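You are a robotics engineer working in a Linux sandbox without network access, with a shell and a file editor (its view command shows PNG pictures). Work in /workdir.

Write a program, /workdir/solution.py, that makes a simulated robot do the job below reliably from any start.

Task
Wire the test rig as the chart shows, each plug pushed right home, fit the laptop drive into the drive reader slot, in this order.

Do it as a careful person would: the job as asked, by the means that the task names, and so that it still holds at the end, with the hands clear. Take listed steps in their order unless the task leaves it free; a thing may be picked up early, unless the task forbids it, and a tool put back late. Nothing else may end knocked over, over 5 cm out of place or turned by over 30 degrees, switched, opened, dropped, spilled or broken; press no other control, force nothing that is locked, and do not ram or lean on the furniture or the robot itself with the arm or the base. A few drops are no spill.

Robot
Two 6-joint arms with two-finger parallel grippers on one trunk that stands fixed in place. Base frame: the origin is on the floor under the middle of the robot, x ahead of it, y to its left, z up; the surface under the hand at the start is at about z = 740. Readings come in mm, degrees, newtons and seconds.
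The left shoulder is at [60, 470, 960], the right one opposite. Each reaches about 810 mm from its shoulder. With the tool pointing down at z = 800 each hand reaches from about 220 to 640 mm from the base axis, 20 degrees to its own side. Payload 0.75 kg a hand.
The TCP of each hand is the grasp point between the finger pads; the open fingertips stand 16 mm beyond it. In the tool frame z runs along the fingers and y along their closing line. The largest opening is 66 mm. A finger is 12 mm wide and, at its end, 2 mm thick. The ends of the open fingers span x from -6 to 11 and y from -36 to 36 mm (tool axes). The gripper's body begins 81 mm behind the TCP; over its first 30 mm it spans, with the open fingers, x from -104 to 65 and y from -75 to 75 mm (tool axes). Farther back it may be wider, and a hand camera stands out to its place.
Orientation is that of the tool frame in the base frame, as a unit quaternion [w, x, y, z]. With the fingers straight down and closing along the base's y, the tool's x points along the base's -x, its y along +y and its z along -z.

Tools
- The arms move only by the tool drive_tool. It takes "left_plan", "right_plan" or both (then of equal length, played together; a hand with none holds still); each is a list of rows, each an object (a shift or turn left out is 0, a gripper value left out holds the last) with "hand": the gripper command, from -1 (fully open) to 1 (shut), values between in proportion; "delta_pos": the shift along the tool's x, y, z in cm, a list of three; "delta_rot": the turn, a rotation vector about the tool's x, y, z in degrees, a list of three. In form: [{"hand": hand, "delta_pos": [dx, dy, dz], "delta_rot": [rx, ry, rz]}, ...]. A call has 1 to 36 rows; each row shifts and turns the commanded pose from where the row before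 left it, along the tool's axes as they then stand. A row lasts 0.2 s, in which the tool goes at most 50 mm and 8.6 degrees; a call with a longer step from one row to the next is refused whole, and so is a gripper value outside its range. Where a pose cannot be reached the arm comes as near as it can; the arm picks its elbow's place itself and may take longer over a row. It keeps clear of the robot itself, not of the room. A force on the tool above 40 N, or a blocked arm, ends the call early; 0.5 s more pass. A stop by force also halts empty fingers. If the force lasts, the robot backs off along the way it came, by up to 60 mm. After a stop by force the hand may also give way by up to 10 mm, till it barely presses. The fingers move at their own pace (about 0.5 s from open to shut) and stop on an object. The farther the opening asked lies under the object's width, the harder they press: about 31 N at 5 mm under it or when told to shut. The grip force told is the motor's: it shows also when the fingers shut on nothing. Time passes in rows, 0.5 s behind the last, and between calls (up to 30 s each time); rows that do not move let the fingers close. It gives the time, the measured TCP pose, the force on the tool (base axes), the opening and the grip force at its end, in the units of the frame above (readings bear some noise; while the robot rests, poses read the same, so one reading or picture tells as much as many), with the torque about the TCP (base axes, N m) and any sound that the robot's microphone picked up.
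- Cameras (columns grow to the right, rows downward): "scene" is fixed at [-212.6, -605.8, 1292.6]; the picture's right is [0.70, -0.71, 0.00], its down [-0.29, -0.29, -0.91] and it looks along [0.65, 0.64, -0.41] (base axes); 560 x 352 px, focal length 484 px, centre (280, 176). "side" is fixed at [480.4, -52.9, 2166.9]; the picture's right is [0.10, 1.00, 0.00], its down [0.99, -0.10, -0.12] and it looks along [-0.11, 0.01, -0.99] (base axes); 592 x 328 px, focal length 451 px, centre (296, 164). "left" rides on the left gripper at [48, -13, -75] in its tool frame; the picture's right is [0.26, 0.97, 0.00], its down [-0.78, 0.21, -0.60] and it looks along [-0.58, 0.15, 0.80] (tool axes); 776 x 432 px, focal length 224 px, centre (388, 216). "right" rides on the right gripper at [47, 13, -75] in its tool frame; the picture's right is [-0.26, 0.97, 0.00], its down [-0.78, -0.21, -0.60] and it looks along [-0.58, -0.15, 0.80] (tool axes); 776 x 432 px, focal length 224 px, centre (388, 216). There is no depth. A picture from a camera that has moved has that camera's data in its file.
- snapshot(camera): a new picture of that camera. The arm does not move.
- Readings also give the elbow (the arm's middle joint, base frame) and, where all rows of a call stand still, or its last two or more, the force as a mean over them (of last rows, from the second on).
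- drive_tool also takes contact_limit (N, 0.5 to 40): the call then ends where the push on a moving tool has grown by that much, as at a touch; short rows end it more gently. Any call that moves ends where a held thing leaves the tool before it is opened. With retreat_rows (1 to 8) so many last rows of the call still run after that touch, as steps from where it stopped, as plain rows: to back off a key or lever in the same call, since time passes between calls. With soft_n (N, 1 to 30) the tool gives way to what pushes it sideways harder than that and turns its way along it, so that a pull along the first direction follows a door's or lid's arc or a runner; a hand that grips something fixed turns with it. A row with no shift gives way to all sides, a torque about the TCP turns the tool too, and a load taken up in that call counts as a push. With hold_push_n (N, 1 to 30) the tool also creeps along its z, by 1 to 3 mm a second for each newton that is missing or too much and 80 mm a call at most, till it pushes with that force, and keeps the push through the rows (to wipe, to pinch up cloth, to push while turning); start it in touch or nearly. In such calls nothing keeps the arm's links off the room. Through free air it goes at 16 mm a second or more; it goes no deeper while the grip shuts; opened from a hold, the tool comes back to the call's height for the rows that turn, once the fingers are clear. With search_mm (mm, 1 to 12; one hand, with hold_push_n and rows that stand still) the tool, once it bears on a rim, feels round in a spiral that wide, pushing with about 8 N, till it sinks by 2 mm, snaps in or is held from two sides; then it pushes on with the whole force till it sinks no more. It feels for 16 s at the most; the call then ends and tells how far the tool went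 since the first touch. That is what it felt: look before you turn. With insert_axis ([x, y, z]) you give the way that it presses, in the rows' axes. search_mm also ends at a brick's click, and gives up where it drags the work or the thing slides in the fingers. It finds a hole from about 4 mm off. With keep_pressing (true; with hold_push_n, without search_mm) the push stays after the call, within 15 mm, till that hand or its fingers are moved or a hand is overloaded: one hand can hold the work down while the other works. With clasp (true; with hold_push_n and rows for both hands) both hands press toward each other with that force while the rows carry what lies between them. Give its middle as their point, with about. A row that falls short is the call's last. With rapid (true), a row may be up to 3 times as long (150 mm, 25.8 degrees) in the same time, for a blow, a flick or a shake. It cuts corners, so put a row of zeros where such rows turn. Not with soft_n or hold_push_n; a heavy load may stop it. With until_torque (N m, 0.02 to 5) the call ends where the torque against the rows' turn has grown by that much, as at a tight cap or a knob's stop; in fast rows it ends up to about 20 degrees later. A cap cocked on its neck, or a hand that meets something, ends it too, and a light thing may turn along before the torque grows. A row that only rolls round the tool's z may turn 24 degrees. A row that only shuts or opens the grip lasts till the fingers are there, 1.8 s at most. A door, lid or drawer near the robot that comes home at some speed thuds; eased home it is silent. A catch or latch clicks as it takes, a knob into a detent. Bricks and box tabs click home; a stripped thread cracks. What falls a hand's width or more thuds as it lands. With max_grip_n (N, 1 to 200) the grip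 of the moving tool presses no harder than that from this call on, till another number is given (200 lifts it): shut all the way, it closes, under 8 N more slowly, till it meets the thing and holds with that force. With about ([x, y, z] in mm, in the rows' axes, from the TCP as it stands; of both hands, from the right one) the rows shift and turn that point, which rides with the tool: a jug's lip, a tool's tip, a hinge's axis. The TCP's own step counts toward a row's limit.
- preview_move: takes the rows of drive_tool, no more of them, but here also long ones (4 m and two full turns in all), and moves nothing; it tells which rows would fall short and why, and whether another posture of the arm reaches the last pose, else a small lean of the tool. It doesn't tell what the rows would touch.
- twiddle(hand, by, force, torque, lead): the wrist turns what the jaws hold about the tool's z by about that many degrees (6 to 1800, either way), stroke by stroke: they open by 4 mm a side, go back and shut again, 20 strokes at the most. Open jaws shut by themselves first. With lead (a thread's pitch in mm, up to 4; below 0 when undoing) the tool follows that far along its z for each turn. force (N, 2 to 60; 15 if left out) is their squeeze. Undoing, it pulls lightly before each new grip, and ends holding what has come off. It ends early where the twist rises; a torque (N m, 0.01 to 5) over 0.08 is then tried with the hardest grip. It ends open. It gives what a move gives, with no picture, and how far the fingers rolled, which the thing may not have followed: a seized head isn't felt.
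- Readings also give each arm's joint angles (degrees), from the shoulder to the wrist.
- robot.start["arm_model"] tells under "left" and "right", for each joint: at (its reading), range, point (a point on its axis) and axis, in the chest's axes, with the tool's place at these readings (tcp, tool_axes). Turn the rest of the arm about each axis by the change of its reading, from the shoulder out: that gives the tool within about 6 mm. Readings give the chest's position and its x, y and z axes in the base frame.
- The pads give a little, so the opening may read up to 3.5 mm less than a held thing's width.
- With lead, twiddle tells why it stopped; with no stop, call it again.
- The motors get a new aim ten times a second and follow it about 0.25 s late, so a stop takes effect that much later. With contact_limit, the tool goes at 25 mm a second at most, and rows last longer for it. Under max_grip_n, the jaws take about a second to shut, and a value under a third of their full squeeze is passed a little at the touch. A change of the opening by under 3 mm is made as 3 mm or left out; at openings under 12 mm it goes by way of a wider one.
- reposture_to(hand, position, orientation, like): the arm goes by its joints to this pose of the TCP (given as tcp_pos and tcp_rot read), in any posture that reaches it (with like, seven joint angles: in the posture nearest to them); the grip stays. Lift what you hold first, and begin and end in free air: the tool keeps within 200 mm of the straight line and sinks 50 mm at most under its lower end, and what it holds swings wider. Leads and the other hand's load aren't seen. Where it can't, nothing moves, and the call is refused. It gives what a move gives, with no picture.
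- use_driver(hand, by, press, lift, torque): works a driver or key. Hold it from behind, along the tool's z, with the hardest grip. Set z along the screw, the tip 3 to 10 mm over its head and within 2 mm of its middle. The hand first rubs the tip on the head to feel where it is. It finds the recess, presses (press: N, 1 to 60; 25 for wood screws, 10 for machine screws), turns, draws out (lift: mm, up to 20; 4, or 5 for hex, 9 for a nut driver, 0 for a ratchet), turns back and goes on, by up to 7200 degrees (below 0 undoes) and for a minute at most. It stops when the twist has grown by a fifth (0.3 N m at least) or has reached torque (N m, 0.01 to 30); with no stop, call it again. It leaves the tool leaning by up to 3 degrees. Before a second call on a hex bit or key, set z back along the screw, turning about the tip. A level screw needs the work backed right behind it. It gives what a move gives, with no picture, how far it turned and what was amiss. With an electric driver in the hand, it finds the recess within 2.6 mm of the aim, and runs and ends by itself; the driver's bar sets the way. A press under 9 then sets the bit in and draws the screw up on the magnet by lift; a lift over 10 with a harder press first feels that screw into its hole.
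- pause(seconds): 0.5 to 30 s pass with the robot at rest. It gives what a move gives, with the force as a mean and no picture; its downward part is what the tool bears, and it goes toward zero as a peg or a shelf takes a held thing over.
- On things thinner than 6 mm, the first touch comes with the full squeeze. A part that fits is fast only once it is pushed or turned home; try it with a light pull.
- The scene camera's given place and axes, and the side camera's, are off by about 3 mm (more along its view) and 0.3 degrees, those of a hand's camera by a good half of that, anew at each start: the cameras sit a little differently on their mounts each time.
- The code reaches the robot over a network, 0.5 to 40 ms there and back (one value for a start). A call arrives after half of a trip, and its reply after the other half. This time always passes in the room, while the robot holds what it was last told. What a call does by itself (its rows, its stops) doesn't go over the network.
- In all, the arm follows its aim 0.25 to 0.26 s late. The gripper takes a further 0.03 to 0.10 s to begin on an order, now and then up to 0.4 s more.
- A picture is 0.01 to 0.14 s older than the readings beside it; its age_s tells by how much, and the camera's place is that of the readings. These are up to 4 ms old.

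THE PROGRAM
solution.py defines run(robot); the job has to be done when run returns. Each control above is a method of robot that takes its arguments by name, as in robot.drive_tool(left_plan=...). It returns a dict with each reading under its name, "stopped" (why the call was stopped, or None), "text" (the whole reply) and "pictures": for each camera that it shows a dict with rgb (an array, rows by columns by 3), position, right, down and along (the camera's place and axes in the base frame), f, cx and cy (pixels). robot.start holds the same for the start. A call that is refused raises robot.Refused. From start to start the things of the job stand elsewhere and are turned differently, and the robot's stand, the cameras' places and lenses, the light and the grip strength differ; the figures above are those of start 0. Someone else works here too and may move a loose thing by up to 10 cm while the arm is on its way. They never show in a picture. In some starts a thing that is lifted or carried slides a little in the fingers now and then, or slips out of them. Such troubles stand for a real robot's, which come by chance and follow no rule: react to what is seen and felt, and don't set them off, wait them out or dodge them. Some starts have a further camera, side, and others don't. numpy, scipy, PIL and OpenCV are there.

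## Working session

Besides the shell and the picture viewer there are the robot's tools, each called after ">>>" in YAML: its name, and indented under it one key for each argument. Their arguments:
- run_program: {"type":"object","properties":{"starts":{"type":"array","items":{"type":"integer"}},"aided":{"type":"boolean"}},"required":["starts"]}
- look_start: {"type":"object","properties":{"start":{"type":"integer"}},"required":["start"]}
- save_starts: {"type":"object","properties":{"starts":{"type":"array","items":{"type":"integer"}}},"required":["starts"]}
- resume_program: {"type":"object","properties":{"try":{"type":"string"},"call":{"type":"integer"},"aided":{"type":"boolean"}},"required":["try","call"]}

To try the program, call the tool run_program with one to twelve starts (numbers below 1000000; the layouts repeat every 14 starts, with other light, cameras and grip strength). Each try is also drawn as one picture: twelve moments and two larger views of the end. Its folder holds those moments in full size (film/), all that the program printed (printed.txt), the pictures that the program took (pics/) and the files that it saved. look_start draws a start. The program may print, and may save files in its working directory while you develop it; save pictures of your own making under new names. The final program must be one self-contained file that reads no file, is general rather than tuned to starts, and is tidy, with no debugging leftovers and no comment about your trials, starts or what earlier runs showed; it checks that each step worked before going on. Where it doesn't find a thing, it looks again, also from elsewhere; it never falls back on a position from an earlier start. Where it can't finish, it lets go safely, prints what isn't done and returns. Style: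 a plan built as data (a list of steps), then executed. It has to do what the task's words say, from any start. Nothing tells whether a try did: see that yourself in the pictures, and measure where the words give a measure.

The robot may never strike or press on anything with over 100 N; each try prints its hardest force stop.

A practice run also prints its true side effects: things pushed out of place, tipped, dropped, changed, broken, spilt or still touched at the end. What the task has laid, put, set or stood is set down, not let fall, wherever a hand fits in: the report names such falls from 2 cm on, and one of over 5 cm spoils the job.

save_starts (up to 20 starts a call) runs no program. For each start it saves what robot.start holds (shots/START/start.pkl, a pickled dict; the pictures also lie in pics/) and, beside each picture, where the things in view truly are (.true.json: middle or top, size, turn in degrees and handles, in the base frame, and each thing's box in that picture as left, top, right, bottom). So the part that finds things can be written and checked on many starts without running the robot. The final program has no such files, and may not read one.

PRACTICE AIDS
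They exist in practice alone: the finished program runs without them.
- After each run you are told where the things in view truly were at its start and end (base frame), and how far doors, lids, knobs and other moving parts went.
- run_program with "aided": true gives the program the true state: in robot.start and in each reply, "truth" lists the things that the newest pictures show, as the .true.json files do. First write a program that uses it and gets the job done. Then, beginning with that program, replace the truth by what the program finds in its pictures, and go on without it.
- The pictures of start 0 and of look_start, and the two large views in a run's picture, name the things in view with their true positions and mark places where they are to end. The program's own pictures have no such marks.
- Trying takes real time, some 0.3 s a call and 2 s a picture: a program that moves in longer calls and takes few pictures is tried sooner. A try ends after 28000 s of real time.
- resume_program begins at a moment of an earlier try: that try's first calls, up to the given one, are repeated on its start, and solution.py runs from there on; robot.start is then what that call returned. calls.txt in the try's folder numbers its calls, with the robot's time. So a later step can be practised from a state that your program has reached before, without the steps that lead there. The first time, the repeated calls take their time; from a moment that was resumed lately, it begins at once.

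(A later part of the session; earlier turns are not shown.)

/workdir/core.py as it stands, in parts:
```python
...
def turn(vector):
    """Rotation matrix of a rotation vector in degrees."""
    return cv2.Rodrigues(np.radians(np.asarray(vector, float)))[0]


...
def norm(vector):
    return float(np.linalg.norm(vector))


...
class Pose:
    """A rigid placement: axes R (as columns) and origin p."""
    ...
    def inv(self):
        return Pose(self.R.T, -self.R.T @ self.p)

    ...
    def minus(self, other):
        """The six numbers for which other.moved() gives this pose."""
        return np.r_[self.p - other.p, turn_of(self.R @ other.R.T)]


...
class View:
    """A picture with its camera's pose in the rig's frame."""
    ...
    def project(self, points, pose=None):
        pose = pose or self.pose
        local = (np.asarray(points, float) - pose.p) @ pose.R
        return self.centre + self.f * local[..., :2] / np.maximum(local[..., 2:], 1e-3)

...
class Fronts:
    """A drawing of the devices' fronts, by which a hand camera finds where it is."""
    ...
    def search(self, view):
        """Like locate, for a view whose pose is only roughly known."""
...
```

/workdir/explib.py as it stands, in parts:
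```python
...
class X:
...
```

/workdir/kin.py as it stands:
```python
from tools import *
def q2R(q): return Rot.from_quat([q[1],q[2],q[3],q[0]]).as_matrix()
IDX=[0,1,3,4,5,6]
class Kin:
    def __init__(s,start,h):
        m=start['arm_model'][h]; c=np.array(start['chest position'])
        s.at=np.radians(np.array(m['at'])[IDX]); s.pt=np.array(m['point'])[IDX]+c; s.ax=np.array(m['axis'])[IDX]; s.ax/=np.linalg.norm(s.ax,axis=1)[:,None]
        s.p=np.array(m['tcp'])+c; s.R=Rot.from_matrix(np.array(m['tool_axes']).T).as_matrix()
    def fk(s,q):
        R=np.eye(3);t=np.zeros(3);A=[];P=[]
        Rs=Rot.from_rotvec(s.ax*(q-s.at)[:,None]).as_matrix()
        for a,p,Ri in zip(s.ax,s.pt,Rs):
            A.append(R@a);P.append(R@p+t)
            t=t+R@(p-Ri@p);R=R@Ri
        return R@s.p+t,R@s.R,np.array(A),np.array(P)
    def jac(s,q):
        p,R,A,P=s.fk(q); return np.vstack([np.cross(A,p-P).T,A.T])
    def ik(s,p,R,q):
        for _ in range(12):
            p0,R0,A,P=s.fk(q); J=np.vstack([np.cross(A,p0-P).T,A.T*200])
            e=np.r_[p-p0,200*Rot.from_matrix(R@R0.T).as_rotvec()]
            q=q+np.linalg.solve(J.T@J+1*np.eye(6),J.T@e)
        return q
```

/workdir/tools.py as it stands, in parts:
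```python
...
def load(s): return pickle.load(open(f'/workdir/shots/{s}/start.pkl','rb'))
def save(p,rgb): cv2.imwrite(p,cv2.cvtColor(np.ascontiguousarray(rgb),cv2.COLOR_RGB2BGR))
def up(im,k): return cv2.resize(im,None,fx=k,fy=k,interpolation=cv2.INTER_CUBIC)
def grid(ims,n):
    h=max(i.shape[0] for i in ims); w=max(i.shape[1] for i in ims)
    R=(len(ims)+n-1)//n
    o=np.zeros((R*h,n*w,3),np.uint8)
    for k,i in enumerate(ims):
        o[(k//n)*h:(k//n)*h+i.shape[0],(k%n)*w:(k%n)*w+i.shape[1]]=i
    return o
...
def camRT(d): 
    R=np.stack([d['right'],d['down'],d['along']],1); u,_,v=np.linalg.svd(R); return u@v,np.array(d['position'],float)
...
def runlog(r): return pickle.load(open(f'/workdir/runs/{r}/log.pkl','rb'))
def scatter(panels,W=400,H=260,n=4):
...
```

```bash
cd /workdir; cat > an5.py <<'E'
import pickle,numpy as np
np.set_printoptions(suppress=True,linewidth=200,precision=2,floatmode='fixed',sign=' ')
D=pickle.load(open('tmp/id.pkl','rb'))
for k,A in D.items():
  for b in (0,1,2):
    B=A[b*30:b*30+30]; qc=B[:,24:30]+B[:,12:18]; dc=np.diff(qc,axis=0); B=B[1:]; s=''
    for j in (3,4,5):
        e=B[:,12+j]; X=np.c_[np.ones(len(B)),np.tanh(B[:,6+j]/.1)]; c=np.linalg.lstsq(X,e,rcond=None)[0]; r1=(X@c-e)
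        X2=np.c_[X,dc]; r2=X2@np.linalg.lstsq(X2,e,rcond=None)[0]-e
        X3=np.c_[X,B[:,12:15]]; r3=X3@np.linalg.lstsq(X3,e,rcond=None)[0]-e
        s+=f' j{j} {c} sd {r1.std():.2f} {r2.std()*1.13:.2f} {r3.std()*1.06:.2f} ac {np.corrcoef(r1[1:],r1[:-1])[0,1]:.2f}'
    print(k,s)
E
python3 an5.py; cat > an6.py <<'E'
from kin import *
from core import *
np.set_printoptions(suppress=True,linewidth=200,precision=2,floatmode='fixed',sign=' ')
F=Fronts()
L=runlog('005_start10')
for d in L['log']:
    if d['tag']!='id' or d['cam']!='right': continue
    R,t=camRT(d); C=Pose(R,t-[504,-195,740]); v=View(d,C)
    if F.search(v):
        T=Pose(q2R(d['read']['right_tcp_rot']),np.array(d['read']['right_tcp_pos'])-[504,-195,740]); M=C.inv@T
        print(len(v.matches),(v.pose@M).minus(T),(T.inv@C).p,np.sqrt(np.diag(v.cover)))
E
python3 an6.py
```

```text
('005_start4', 'left')  j3 [-0.54 -0.20] sd 0.31 0.31 0.28 ac 0.13 j4 [ 0.21  0.13] sd 0.22 0.18 0.23 ac 0.15 j5 [ 0.38 -0.09] sd 0.37 0.32 0.30 ac 0.15
('005_start4', 'left')  j3 [-0.10 -0.03] sd 0.26 0.25 0.25 ac 0.19 j4 [-0.07  0.14] sd 0.18 0.17 0.17 ac 0.30 j5 [ 0.02  0.01] sd 0.31 0.31 0.31 ac 0.05
('005_start4', 'left')  j3 [ 0.07  0.08] sd 0.25 0.20 0.24 ac 0.11 j4 [-0.09  0.05] sd 0.25 0.20 0.24 ac 0.06 j5 [-0.09  0.02] sd 0.25 0.22 0.25 ac 0.28
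('005_start10', 'right')  j3 [ 0.06 -0.12] sd 0.42 0.38 0.42 ac 0.28 j4 [-0.07  0.20] sd 0.21 0.21 0.22 ac 0.17 j5 [-0.11  0.01] sd 0.43 0.36 0.43 ac -0.22
('005_start10', 'right')  j3 [ 0.49 -0.00] sd 0.31 0.21 0.29 ac -0.18 j4 [-0.25  0.02] sd 0.22 0.15 0.21 ac -0.12 j5 [-0.27  0.01] sd 0.35 0.25 0.27 ac -0.13
('005_start10', 'right')  j3 [ 0.36  0.09] sd 0.16 0.14 0.15 ac 0.09 j4 [-0.18  0.12] sd 0.19 0.18 0.20 ac 0.14 j5 [-0.08  0.04] sd 0.22 0.16 0.21 ac 0.15
('005_start4', 'right')  j3 [-0.63 -0.17] sd 0.35 0.34 0.36 ac 0.32 j4 [-0.04  0.15] sd 0.24 0.26 0.20 ac -0.15 j5 [ 0.40 -0.05] sd 0.40 0.30 0.41 ac -0.10
('005_start4', 'right')  j3 [-0.16 -0.01] sd 0.27 0.24 0.29 ac -0.19 j4 [-0.24 -0.01] sd 0.20 0.19 0.17 ac -0.09 j5 [ 0.19 -0.02] sd 0.29 0.28 0.30 ac 0.04
('005_start4', 'right')  j3 [-0.05  0.06] sd 0.16 0.17 0.16 ac 0.06 j4 [-0.09  0.13] sd 0.24 0.21 0.25 ac 0.12 j5 [ 0.04  0.07] sd 0.22 0.23 0.23 ac 0.06
('005_start10', 'left')  j3 [-0.70 -0.08] sd 0.46 0.44 0.47 ac 0.44 j4 [ 0.39  0.07] sd 0.21 0.21 0.20 ac 0.39 j5 [ 0.28 -0.11] sd 0.53 0.40 0.55 ac 0.27
('005_start10', 'left')  j3 [-0.31  0.12] sd 0.25 0.20 0.25 ac -0.07 j4 [ 0.07  0.23] sd 0.28 0.26 0.28 ac 0.35 j5 [ 0.08  0.04] sd 0.31 0.25 0.31 ac -0.20
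('005_start10', 'left')  j3 [-0.24  0.12] sd 0.21 0.18 0.20 ac -0.06 j4 [ 0.02  0.09] sd 0.26 0.26 0.27 ac 0.12 j5 [ 0.06  0.10] sd 0.20 0.13 0.20 ac -0.01
23 [ 2.88 -9.72 -3.80  2.54  0.00 -4.68] [ 47.27  12.20 -75.40] [ 0.40  0.18  0.74  0.03  0.28  0.04]
23 [ 2.84 -9.82 -3.66  2.52  0.12 -4.71] [ 47.06  12.65 -75.24] [ 0.40  0.18  0.74  0.03  0.28  0.04]
25 [ 2.60 -9.58 -3.08  2.58  0.60 -4.72] [ 46.86  12.87 -75.14] [ 0.39  0.18  0.65  0.03  0.26  0.04]
27 [ 2.40 -9.30 -3.21  2.61  0.61 -4.67] [ 47.10  12.63 -75.26] [ 0.35  0.16  0.58  0.03  0.23  0.04]
24 [  2.57 -10.03  -3.24   2.66   0.52  -4.65] [ 46.92  12.66 -75.24] [ 0.36  0.17  0.60  0.03  0.25  0.04]
12 [  2.40 -14.38  -2.09   3.96   0.94  -1.84] [ 47.15  12.39 -75.40] [ 0.70  1.97  1.12  0.31  0.44  0.60]
16 [ 4.42 -9.59 -2.79  2.30  1.83 -4.29] [ 47.10  12.68 -75.26] [ 0.64  0.23  1.38  0.03  0.51  0.07]
18 [ 4.42 -9.35 -2.50  2.29  1.94 -4.22] [ 46.66  12.43 -75.36] [ 0.55  0.41  1.18  0.05  0.42  0.12]
25 [ 4.48 -9.66 -3.95  2.39  1.21 -4.16] [ 46.74  12.36 -75.48] [ 0.39  0.13  0.64  0.02  0.23  0.04]
19 [ 4.90 -9.61 -2.91  2.31  1.81 -4.30] [ 46.98  12.42 -75.44] [ 0.53  0.15  1.13  0.02  0.40  0.05]
23 [  4.24 -10.17  -3.73   2.41   1.27  -4.19] [ 46.84  12.58 -75.06] [ 0.43  0.11  0.84  0.02  0.31  0.03]
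34 [ 3.84 -8.62 -3.72  2.43  1.75 -3.60] [ 47.04  12.71 -75.46] [ 0.30  0.05  0.46  0.01  0.19  0.01]
33 [ 3.66 -8.12 -3.32  2.42  1.77 -3.67] [ 46.81  12.56 -75.33] [ 0.29  0.10  0.46  0.02  0.20  0.03]
24 [ 3.52 -8.36 -3.37  2.40  2.05 -3.61] [ 46.76  12.72 -75.17] [ 0.49  0.15  0.84  0.04  0.36  0.06]
28 [ 3.71 -8.38 -3.01  2.30  2.15 -3.70] [ 46.72  12.29 -75.19] [ 0.46  0.33  0.81  0.05  0.32  0.11]
32 [ 3.89 -8.55 -3.52  2.47  1.77 -3.57] [ 46.96  12.59 -75.20] [ 0.30  0.06  0.45  0.01  0.19  0.02]
31 [ 3.34 -8.60 -3.71  2.39  1.75 -3.61] [ 47.07  12.66 -75.03] [ 0.41  0.08  0.68  0.02  0.28  0.03]
```

```bash
cd /workdir; python3 -c "
from tools import *
L=[d for d in runlog('005_start10')['log'] if d['tag']=='finger']
print([d['read'][d['cam']+'_opening'] for d in L])
def g(i):
    im=(255*(L[i]['rgb']/255.)**.6).astype('u1')
    for x in range(0,776,50): cv2.line(im,(x,0),(x,431),(0,160,255),1); cv2.putText(im,str(x),(x+2,10),0,.35,(255,0,0))
    for y in range(0,432,50): cv2.line(im,(0,y),(775,y),(0,160,255),1); cv2.putText(im,str(y),(2,y-2),0,.35,(255,0,0))
    return im
save('tmp/a.png',grid([g(i) for i in (0,7,2,9,4,11)],2))
"
```

```text
[66.1, 50.0, 35.0, 22.0, 16.1, 11.9, 8.0, 66.1, 50.0, 35.0, 22.0, 16.1, 11.9, 8.0]
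```

View /workdir/tmp/a.png

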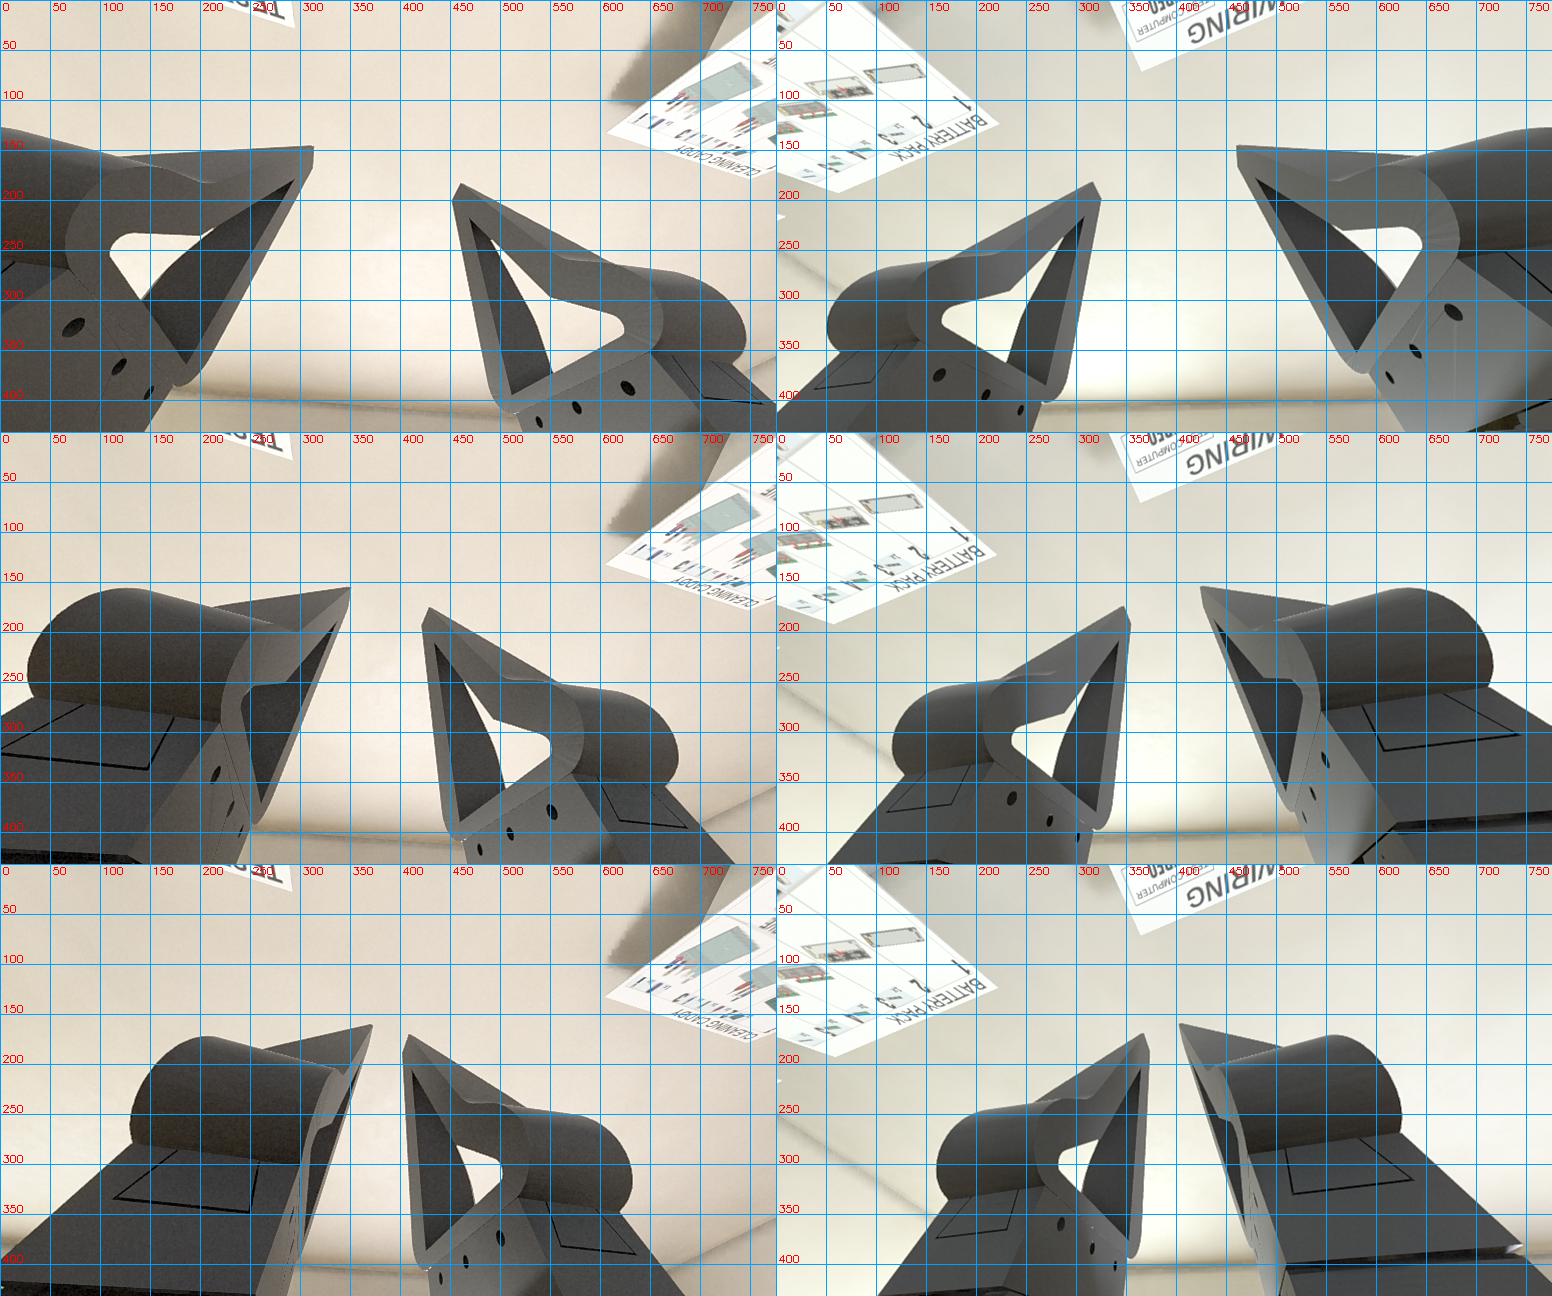

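```bash
cd /workdir; cat > an7.py <<'E'
from kin import *
from core import *
import glob
F=Fronts(); O=np.array([504,-195,740.])
loc=pickle.load(open('tmp/loc.pkl','rb')); logs={}; C={}
for r,i,R,p,ok,n in loc:
    if not ok or n<20: continue
    if r not in logs: logs[r]=runlog(r)
    d=logs[r]['log'][i]; v=View(d,Pose(R,p)); o=O-[0,100*r.endswith('t1'),0]
    for t in logs[r]['start']['truth']:
        if 'plug' not in t['name']: continue
        c=np.array(t['centre'])-o; a=turn([0,0,t['yaw']+90])[:,0]; u=v.project([c-a*30,c+a*30])
        if u[:,0].min()>20 and u[:,0].max()<756 and u[:,1].min()>8 and (u[:,1].max()<135 or (u[:,1].max()<200 and u[:,0].min()>330 and u[:,0].max()<440)):
            C.setdefault(t['name'],[]).append((norm(c-p),r,i,c,t['yaw']+90,v))
ims=[]
for n,V in C.items():
    V.sort(key=lambda a:a[0]); print(n,len(V))
    for dist,r,i,c,yaw,v in V[:1]+V[len(V)//5::len(V)//5][:4]:
        u=v.project(c); u=np.round(u).astype(int); im=cv2.copyMakeBorder(v.rgb.astype('u1'),60,60,60,60,0)[u[1]+15:u[1]+105,u[0]+15:u[0]+105]
        ims.append(up((255*(im/255.)**.7).astype('u1'),3.5))
save('tmp/a.png',grid(ims,5))
E
python3 an7.py
```

```text
black plug 38
red plug 37
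blue plug 41
green plug 39
```

View /workdir/tmp/a.png

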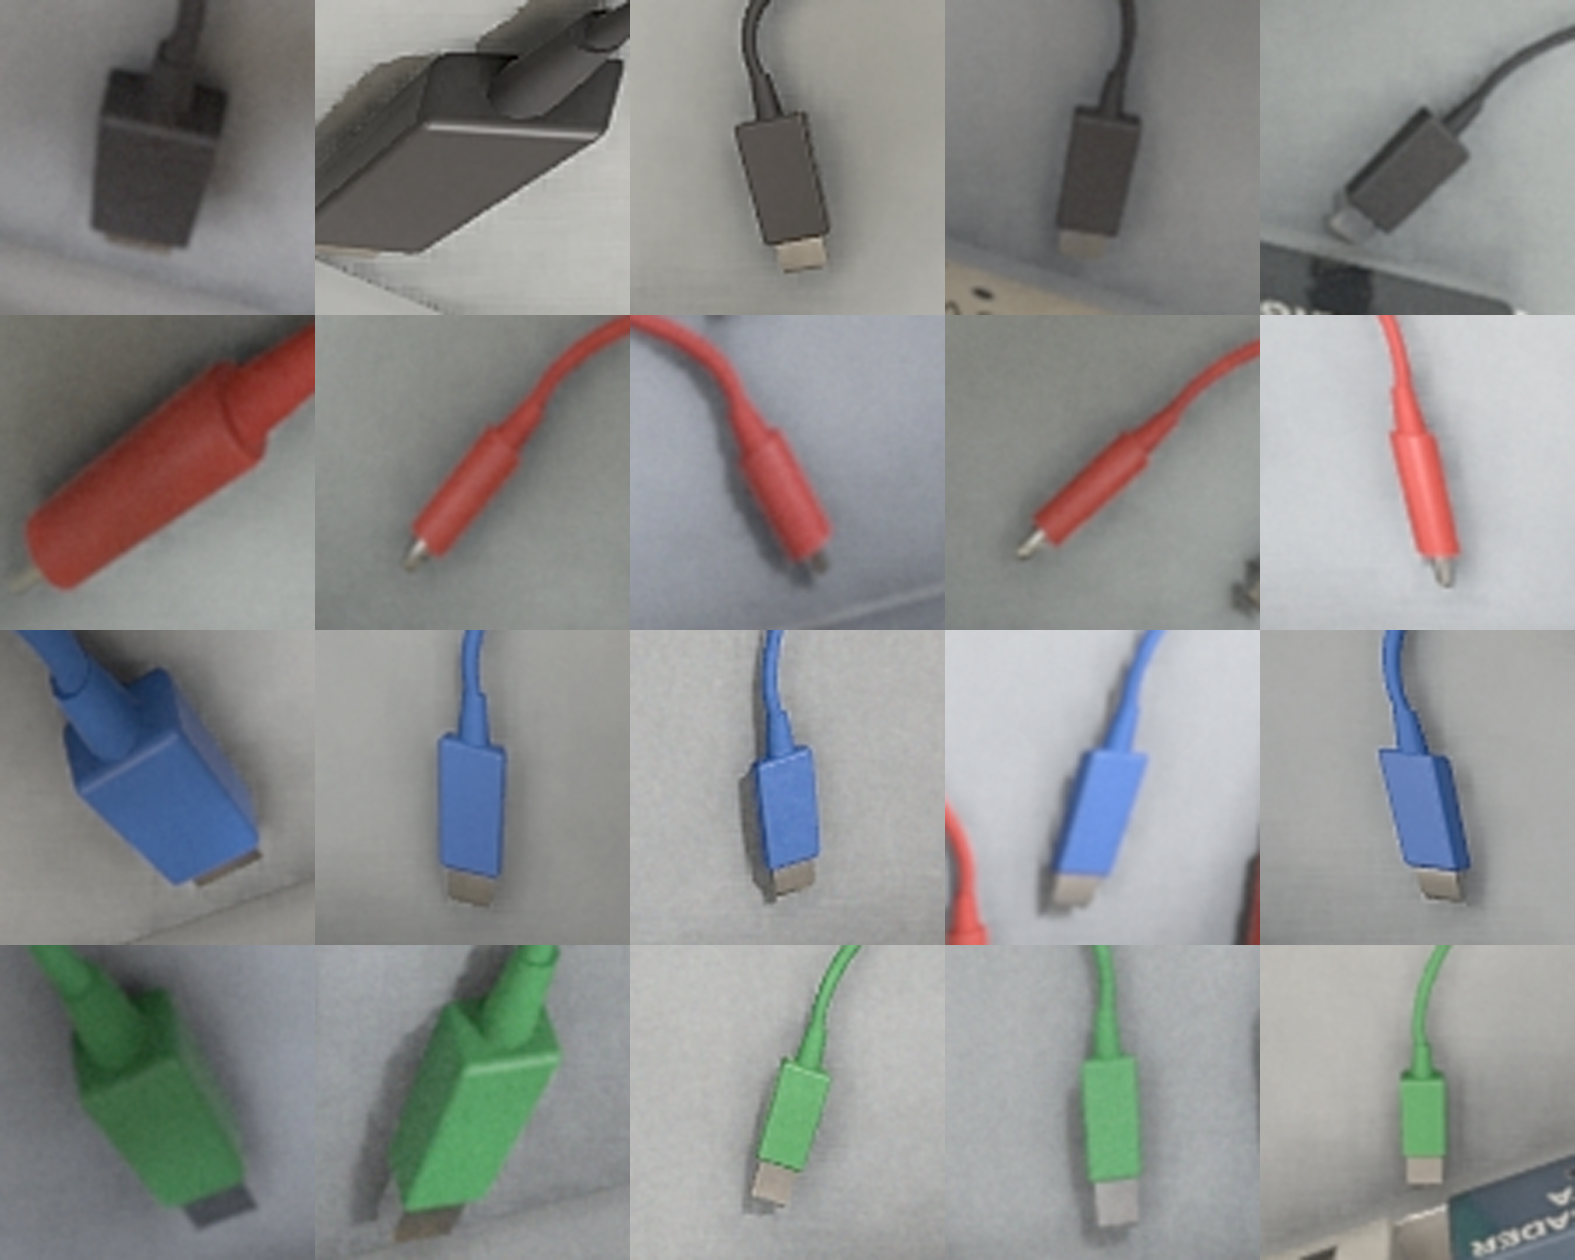

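```bash
cd /workdir; cat > an8.py <<'E'
from kin import *
import glob
np.set_printoptions(suppress=True,linewidth=200,precision=2)
rows=[]
for run in [r[5:] for r in sorted(glob.glob('runs/00[345]_*'))]:
  L=runlog(run)
  for h in ('left','right'):
    K=Kin(L['start'],h); prev=K.at
    p0=np.array(L['start'][h+'_tcp_pos']); R0=q2R(L['start'][h+'_tcp_rot']); Rs=np.diag([-1.,1,-1]); dR=Rs@R0.T
    def rd(r): return K.ik(np.array(r[h+'_tcp_pos']),q2R(r[h+'_tcp_rot']),np.radians(np.array(r[h+'_joint angles'])[IDX]))
    for m in L['moves']:
        if m['h']!=h: continue
        if 'short' in m['r']['text'] or np.linalg.norm(m['p']-m['r'][h+'_tcp_pos'])>26: 
            if run=='003_start0' and h=='left': print(m['r']['text'][:400], [k for k in m['r'] if 'left' not in k and 'right' not in k])
            break
        q=rd(m['r']); qc=K.ik(p0+dR@(m['p']-p0),dR@m['R'],q)
        p,R,A,P=K.fk(q); g=np.array([0,0,-1.]); tau=np.zeros(6)
        for j,(c,ms) in enumerate([((P[1]+P[2])/2,0.8),((P[2]+P[4])/2,0.9),((P[4]+p)/2,0.9)]):
            for i in range([2,3,6][j]): tau[i]+=ms*9.81*A[i]@np.cross(c-P[i],g)/1000
        rows.append(np.r_[np.degrees(np.r_[q-prev,qc-q]),tau,m.get('tag')=='id']); prev=q
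        if 'later' in m: prev=rd(m['later'])
A=np.array(rows); P=[]
for j in range(6):
    x=A[:,12+j] if j not in (0,5) else A[:,13]
    S=[(x[k],A[k,6+j]) for i in (0,1) for k in [(A[:,j]>.4)&(A[:,18]==i),(A[:,j]<-.4)&(A[:,18]==i)]]
    P.append((f'j{j} e vs grav',S)); print(j,[np.polyfit(*s,1) for s in S],[round(np.median(s[1]),2) for s in S],x.mean())
save('tmp/a.png',scatter(P,n=3,W=480,H=300))
E
python3 an8.py
```

```text
t: 29.8
left_tcp_pos: [452.1, 11.4, 932.8]
left_tcp_rot: [0.086, -0.001, 0.996, -0.001]
left_contact_force: [-3.4, 6.0, -0.2]
left_torque: [-0.23, -0.05, -0.03]
left_opening: 65.9
left_gripper_force: 0.1
left_joint angles: [52.0, 61.0, 0.0, 14.2, -7.8, 98.5, 50.5]
left_elbow: [239.0, 240.0, 1052.9]
left hand out of reach, approached as far as the arm can: row 2 (row 2: the arm is stretched; short  ['stopped', 'text', 't', 'chest position', 'chest axes', 'truth']
0 [array([0.01, 0.12]), array([-0.04,  0.15]), array([-0.03,  0.37]), array([-0.01, -0.01])] [np.float64(0.19), np.float64(-0.16), np.float64(0.15), np.float64(-0.11)] 7.452791362020588
1 [array([-0.17,  2.21]), array([-0.27,  0.74]), array([-0.11,  1.6 ]), array([-0.33,  1.05])] [np.float64(0.88), np.float64(-1.15), np.float64(0.7), np.float64(-1.65)] 7.452791362020588
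2 [array([ 0.15, -0.09]), array([ 0.12, -1.04]), array([-0.63,  2.23]), array([-0.3 ,  0.63])] [np.float64(0.43), np.float64(-0.67), np.float64(0.06), np.float64(-0.41)] 3.3986662400976058
3 [array([ 0.49, -0.59]), array([ 0.9 , -1.38]), array([11.51, -3.81]), array([ 7.36, -2.72])] [np.float64(-0.33), np.float64(-0.87), np.float64(-0.42), np.float64(-0.64)] 0.2964361965125346
4 [array([-1.87, -0.35]), array([-1.64, -0.59]), array([-0.31, -0.36]), array([-1.38, -0.51])] [np.float64(0.17), np.float64(-0.33), np.float64(-0.39), np.float64(-0.64)] -0.07312954602575675
5 [array([-0.16,  2.29]), array([-0.09,  1.24]), array([-0.4 ,  4.05]), array([-0.48,  4.62])] [np.float64(0.95), np.float64(0.51), np.float64(0.76), np.float64(0.81)] 7.452791362020588
```

View /workdir/tmp/a.png

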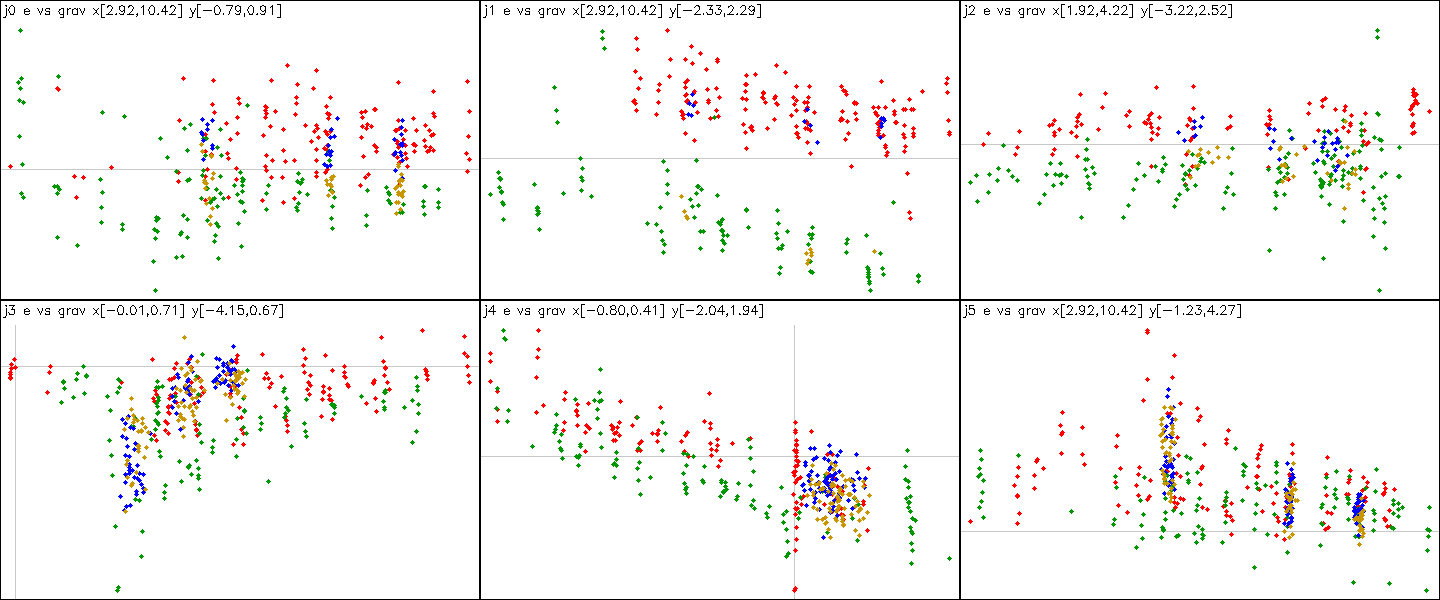

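```bash
cd /workdir; ls; echo; cat src/a_base.py; echo ------; cat src/b_rig.py | cut -c1-200
```

```text
an1.py
an2.py
an3.py
an4.py
an5.py
an6.py
an7.py
an8.py
bm1.py
bm2.py
bm3.py
bm4.py
build.py
core.py
explib.py
kin.py
mkink.py
pics
runs
shots
solution.py
src
start0
t1.py
tmp
tools.py

"""Wire the test rig as its chart shows, then fit the laptop drive into the drive reader slot.

All places are in the rig's frame, in mm: x runs into the devices' fronts (which lie in x = 0), y along the
rig to the left (the drive reader's socket is at y = 0) and z up from the bench top. The hand cameras find
this frame from the lettering on the fronts, which also calibrates the arms as they work.
"""
import base64
import itertools
from collections import namedtuple

import cv2
import numpy as np
from scipy.spatial.transform import Rotation

# ----------------------------------------------------------------------------------------------- geometry

EX, EY, EZ = np.eye(3)
DOWN = np.diag([-1.0, 1.0, -1.0])


def turn(vector):
    """Rotation matrix of a rotation vector in degrees."""
    return cv2.Rodrigues(np.radians(np.asarray(vector, float)))[0]


def turn_of(matrix):
    """Rotation vector in degrees of a rotation matrix."""
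    return np.degrees(Rotation.from_matrix(matrix).as_rotvec())


def norm(vector):
    return float(np.linalg.norm(vector))


def unit(vector):
    return np.asarray(vector, float) / max(norm(vector), 1e-9)


def wrap(angle):
    return (angle + 180.0) % 360.0 - 180.0


def heading(vector):
    return float(np.degrees(np.arctan2(vector[1], vector[0])))


def hand_axes(lean, yaw=0.0):
    """Tool axes with the fingers leaning forward from straight down, then turned about the vertical."""
    return turn(EZ * yaw) @ turn(-EY * lean) @ DOWN


class Pose:
    """A rigid placement: axes R (as columns) and origin p."""

    def __init__(self, R=np.eye(3), p=(0, 0, 0)):
        self.R, self.p = np.array(R, float), np.array(p, float)

    def __matmul__(self, other):
        return Pose(self.R @ other.R, self.R @ other.p + self.p)

    def __call__(self, points):
        return np.asarray(points, float) @ self.R.T + self.p

    @property
    def inv(self):
        return Pose(self.R.T, -self.R.T @ self.p)

    def moved(self, shift=(0, 0, 0), by=(0, 0, 0)):
        """Shifted, and turned about its own origin, along the outer frame's axes."""
        return Pose(turn(by) @ self.R, self.p + shift)

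    def minus(self, other):
        """The six numbers for which other.moved() gives this pose."""
        return np.r_[self.p - other.p, turn_of(self.R @ other.R.T)]


def jacobian(function, x, step=1e-3):
    value = function(x)
    return value, np.stack([(function(x + d) - value) / step for d in np.eye(len(x)) * step], -1)


class View:
    """A picture with its camera's pose in the rig's frame."""

    def __init__(self, picture, pose):
        self.rgb = np.asarray(picture["rgb"], np.float32)
        self.grey = self.rgb @ np.float32([0.3, 0.55, 0.15])
        self.f = picture["f"]
        self.centre = np.array([picture["cx"], picture["cy"]]) - 0.5
        self.pose = pose
        self.free = np.ones(self.grey.shape, bool)
        self.located = False

    def project(self, points, pose=None):
        pose = pose or self.pose
        local = (np.asarray(points, float) - pose.p) @ pose.R
        return self.centre + self.f * local[..., :2] / np.maximum(local[..., 2:], 1e-3)

    def rays(self, pixels):
        flat = (np.asarray(pixels, float) - self.centre) / self.f
        return np.concatenate([flat, np.ones_like(flat[..., :1])], -1) @ self.pose.R.T

    def on_plane(self, pixels, axis, level):
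        rays = self.rays(pixels)
        return self.pose.p + rays * ((level - self.pose.p[axis]) / rays[..., axis])[..., None]

    def sample(self, image, pixels, outside=0):
        flat = np.clip(pixels, -9, 4000).astype(np.float32)
        if flat.ndim == 2:
            return self.sample(image, flat[None], outside)[0]
        return cv2.remap(image, flat[..., 0], flat[..., 1], cv2.INTER_LINEAR, borderValue=(outside,) * 3)

    def sees(self, pixels):
        return self.sample(self.free.astype(np.float32), pixels) > 0.99


------
# ------------------------------------------------------------------------------------------------ the rig

SOCKET_Z = 35.0
Device = namedtuple("Device", "left right top shade ink")
DEVICES = {
    "monitor": Device(558, 410, 68, 42, 185),
    "power unit": Device(391, 309, 78, 136, 36),
    "test computer": Device(289, 71, 73, 65, 165),
    "drive reader": Device(49, -49, 68, 54, 165),
    "router": Device(-71, -169, 68, 135, 36),
}
Socket = namedtuple("Socket", "y width height")
SOCKETS = {
    ("monitor", "VIDEO"): Socket(440, 15.2, 5.6),
    ("power unit", "12 V"): Socket(371, 6.5, None),
    ("power unit", "19 V"): Socket(329, 6.5, None),
    ("test computer", "VIDEO"): Socket(264, 15.2, 5.6),
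    ("test computer", "DC IN"): Socket(222, 6.5, None),
    ("test computer", "USB 2"): Socket(180, 13.2, 5.6),
    ("test computer", "USB 3"): Socket(138, 13.2, 5.6),
    ("test computer", "LAN"): Socket(96, 12.9, 9.1),
    ("drive reader", "DATA"): Socket(0, 13.2, 5.6),
    ("router", "LAN"): Socket(-96, 12.9, 9.1),
    ("router", "WAN"): Socket(-144, 12.9, 9.1),
}
LETTERING = """
@INK@
"""


class Fronts:
    """A drawing of the devices' fronts, by which a hand camera finds where it is."""

    LEFT, TOP, STEP = 570.0, 85.0, 0.5

    def __init__(self):
        ink = cv2.imdecode(np.frombuffer(base64.b64decode(LETTERING), np.uint8), cv2.IMREAD_GRAYSCALE) > 0
        y, z = np.meshgrid(self.LEFT - 0.25 * np.arange(ink.shape[1]), self.TOP - 0.25 * np.arange(ink.shape[0]))
        fine = np.full(ink.shape, 90, np.float32)
        for device in DEVICES.values():
            face = (y < device.left + 3) & (y > device.right - 3)
            fine[face] = np.where(ink[face], device.ink, device.shade)
        for socket in SOCKETS.values():
            across, up = np.abs(y - socket.y), np.abs(z - SOCKET_Z)
            beyond = (np.maximum(across - socket.width / 2, up - socket.height / 2) if socket.height
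                      else np.hypot(across, up) - socket.width / 2)
            for rim, shade in ((0.6, 125), (0.0, 33)):
                fine += (shade - fine) * np.clip(0.5 - (beyond - rim) / 0.25, 0, 1).astype(np.float32)
        self.drawing = cv2.GaussianBlur(fine, (0, 0), 0.8)[::2, ::2]
        self.grid = np.stack([0 * y, y, z], -1)[::2, ::2]
        self.patches = [self._window(s.y, SOCKET_Z, s.width + 5, (s.height or s.width) + 4) for s in SOCKETS.values()]
        words = cv2.morphologyEx(ink.astype(np.uint8), cv2.MORPH_CLOSE, np.ones((1, 25), np.uint8))
        for left, top, width, height, _ in cv2.connectedComponentsWithStats(words)[2][1:] / 4:
            headroom = 1.5 if top > 28 else 0.0
            for middle in np.linspace(left + 4.5, left + width - 4.5, max(2, int(width / 6))):
                self.patches.append(self._window(self.LEFT - middle, self.TOP - top - (height + 1.5 - headroom) / 2,
                                                 12, height + 1.5 + headroom))
        self.middles = np.array([self.grid[patch].mean((0, 1)) for patch in self.patches])
        self.sift = cv2.SIFT_create(contrastThreshold=0.02)
        self.keys = self.sift.detectAndCompute(cv2.GaussianBlur(self.drawing, (0, 0), 1.0).astype(np.uint8), None)

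    def _window(self, y, z, width, height):
        rows = np.round((self.TOP - z + np.array([-height, height]) / 2) / self.STEP).astype(int)
        columns = np.round((self.LEFT - y + np.array([-width, width]) / 2) / self.STEP).astype(int)
        return slice(rows[0], rows[1] + 1), slice(columns[0], columns[1] + 1)

    def _flatten(self, view, pose, margin):
        """The picture as it falls on the plane of the fronts, with a margin of so many cells all round."""
        corner = np.array([0, self.LEFT, self.TOP]) + (EY + EZ) * margin * self.STEP
        lens = np.array([[view.f, 0, view.centre[0]], [0, view.f, view.centre[1]], [0, 0, 1]])
        warp = lens @ pose.R.T @ np.c_[-EY * self.STEP, -EZ * self.STEP, corner - pose.p]
        size = self.drawing.shape[1] + 2 * margin, self.drawing.shape[0] + 2 * margin
        return cv2.warpPerspective(view.grey, warp, size, flags=cv2.INTER_CUBIC | cv2.WARP_INVERSE_MAP), corner

    def _match(self, view, pose, reach):
        """For each patch in sight: its place, where it shows on the plane, and how well it fits there."""
        margin = int(reach / self.STEP) + 2
        flat, _ = self._flatten(view, pose, margin)
        pixels = view.project(self.middles, pose)
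        blurs = [1 / np.maximum(np.linalg.norm(view.project(self.middles + axis, pose) - pixels, axis=1), 0.05)
                 for axis in (EY, EZ)]
        usable = (blurs[0] < 2.2) & (blurs[1] < 2.6)
        for dy, dz in itertools.product((-1, 1), repeat=2):
            usable &= view.sees(view.project(self.middles + [0, 5 * dy, 4 * dz], pose))
        found = []
        for k in np.flatnonzero(usable):
            rows, columns = self.patches[k]
            wide = self.drawing[rows.start - 8:rows.stop + 8, columns.start - 8:columns.stop + 8]
            patch = cv2.GaussianBlur(wide, (0, 0), 1.2 * blurs[0][k], sigmaY=1.2 * blurs[1][k])[8:-8, 8:-8]
            area = flat[rows.start:rows.stop + 2 * margin, columns.start:columns.stop + 2 * margin]
            score = cv2.matchTemplate(area, patch, cv2.TM_CCOEFF_NORMED)
            r, c = np.unravel_index(np.argmax(score), score.shape)
            if score[r, c] > 0.72 and 0 < r < 2 * margin and 0 < c < 2 * margin:
                offset = [(a - b) / (2 * (a + b - 2 * top) - 1e-9)
                          for a, top, b in (score[r, c - 1:c + 2], score[r - 1:r + 2, c])]
                shift = (np.array([0, c + offset[0], r + offset[1]]) - [0, margin, margin]) * self.STEP
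                found.append((self.middles[k], self.middles[k] - shift, score[r, c]))
        return [np.array(column) for column in zip(*found)]

    @staticmethod
    def _consensus(places, shown, tolerance):
        """The largest set of matches that one shift, turn and stretch of the plane explains."""
        a, b = places[:, 1] + 1j * places[:, 2], shown[:, 1] + 1j * shown[:, 2]
        i, j = np.triu_indices(len(a))
        apart = np.abs(a[i] - a[j]) > 12
        factor = np.where(apart, (b[i] - b[j]) / np.where(apart, a[i] - a[j], 1), 1)
        miss = np.abs(b[i, None] + factor[:, None] * (a - a[i, None]) - b)
        agree = (miss < tolerance + 0.015 * np.abs(a - a[i, None])) & (np.abs(factor - 1) < 0.3)[:, None]
        return agree[np.argmax(agree.sum(1))]

    @staticmethod
    def _solve(view, prior, spread, pose, places, pixels, noise):
        """The camera pose that best fits the matches and the prior, its covariance, and the matches kept."""
        x = pose.minus(prior)
        for slack in (30, 10, 5, 3, 2.5, 2.5):
            miss, J = jacobian(lambda v: (view.project(places, prior.moved(v[:3], v[3:])) - pixels) / noise[:, None], x)
            weight = 1 / (1 + (miss ** 2).sum(1) / slack ** 2) ** 2
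            H = np.einsum("n,nia,nib->ab", weight, J, J) + np.diag(spread ** -2.0)
            x = x - np.linalg.solve(H, np.einsum("n,nia,ni->a", weight, J, miss) + x / spread ** 2)
        return prior.moved(x[:3], x[3:]), np.linalg.inv(H), weight > 0.2

    def locate(self, view, doubt):
        """Correct the view's pose, which may be so many mm off. Tells whether the fronts were recognised."""
        prior = pose = view.pose
        spread = np.repeat([doubt, doubt / 3], 3).astype(float)
        for reach in (3 + 2 * doubt, 2.5, 1.5):
            found = self._match(view, pose, reach)
            if not found or len(found[0]) < 4:
                return False
            keep = self._consensus(found[0], found[1], 1.2) if reach > 3 else slice(None)
            places, shown, score = (column[keep] for column in found)
            pose, cover, kept = self._solve(view, prior, spread, pose, places, view.project(shown, pose),
                                            0.12 + 1.5 * (1 - score))
        if kept.sum() < 5 or np.ptp(places[kept, 1]) < 20 or score[kept].mean() < 0.82:
            return False
        view.pose, view.cover, view.matches, view.located = pose, cover, places[kept], True
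        return True

    def search(self, view):
        """Like locate, for a view whose pose is only roughly known."""
        margin = 150
        flat, corner = self._flatten(view, view.pose, margin)
        keys, marks = self.sift.detectAndCompute(np.clip(flat, 0, 255).astype(np.uint8), None)
        if marks is None or len(keys) < 10:
            return False
        pairs = [m for near in cv2.BFMatcher().knnMatch(self.keys[1], marks, k=2) for m in near
                 if abs(wrap(self.keys[0][m.queryIdx].angle - keys[m.trainIdx].angle)) < 20
                 and 0.7 < self.keys[0][m.queryIdx].size / keys[m.trainIdx].size < 1.4]
        pairs = sorted(pairs, key=lambda m: m.distance)[:160]
        if len(pairs) < 8:
            return False
        places = [0, self.LEFT, self.TOP] - self.STEP * np.array([(0, *self.keys[0][m.queryIdx].pt) for m in pairs])
        shown = corner - self.STEP * np.array([(0, *keys[m.trainIdx].pt) for m in pairs])
        keep = self._consensus(places, shown, 1.5)
        rough = view.pose
        prior = rough.moved((places - shown)[keep].mean(0))
        view.pose = self._solve(view, prior, np.repeat([25.0, 4.0], 3), prior, places[keep],
                                view.project(shown[keep]), np.full(keep.sum(), 0.7))[0]
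        if self.locate(view, 4) and self.locate(view, 4) and len(view.matches) >= 12:
            return True
        view.pose, view.located = rough, False
        return False
```

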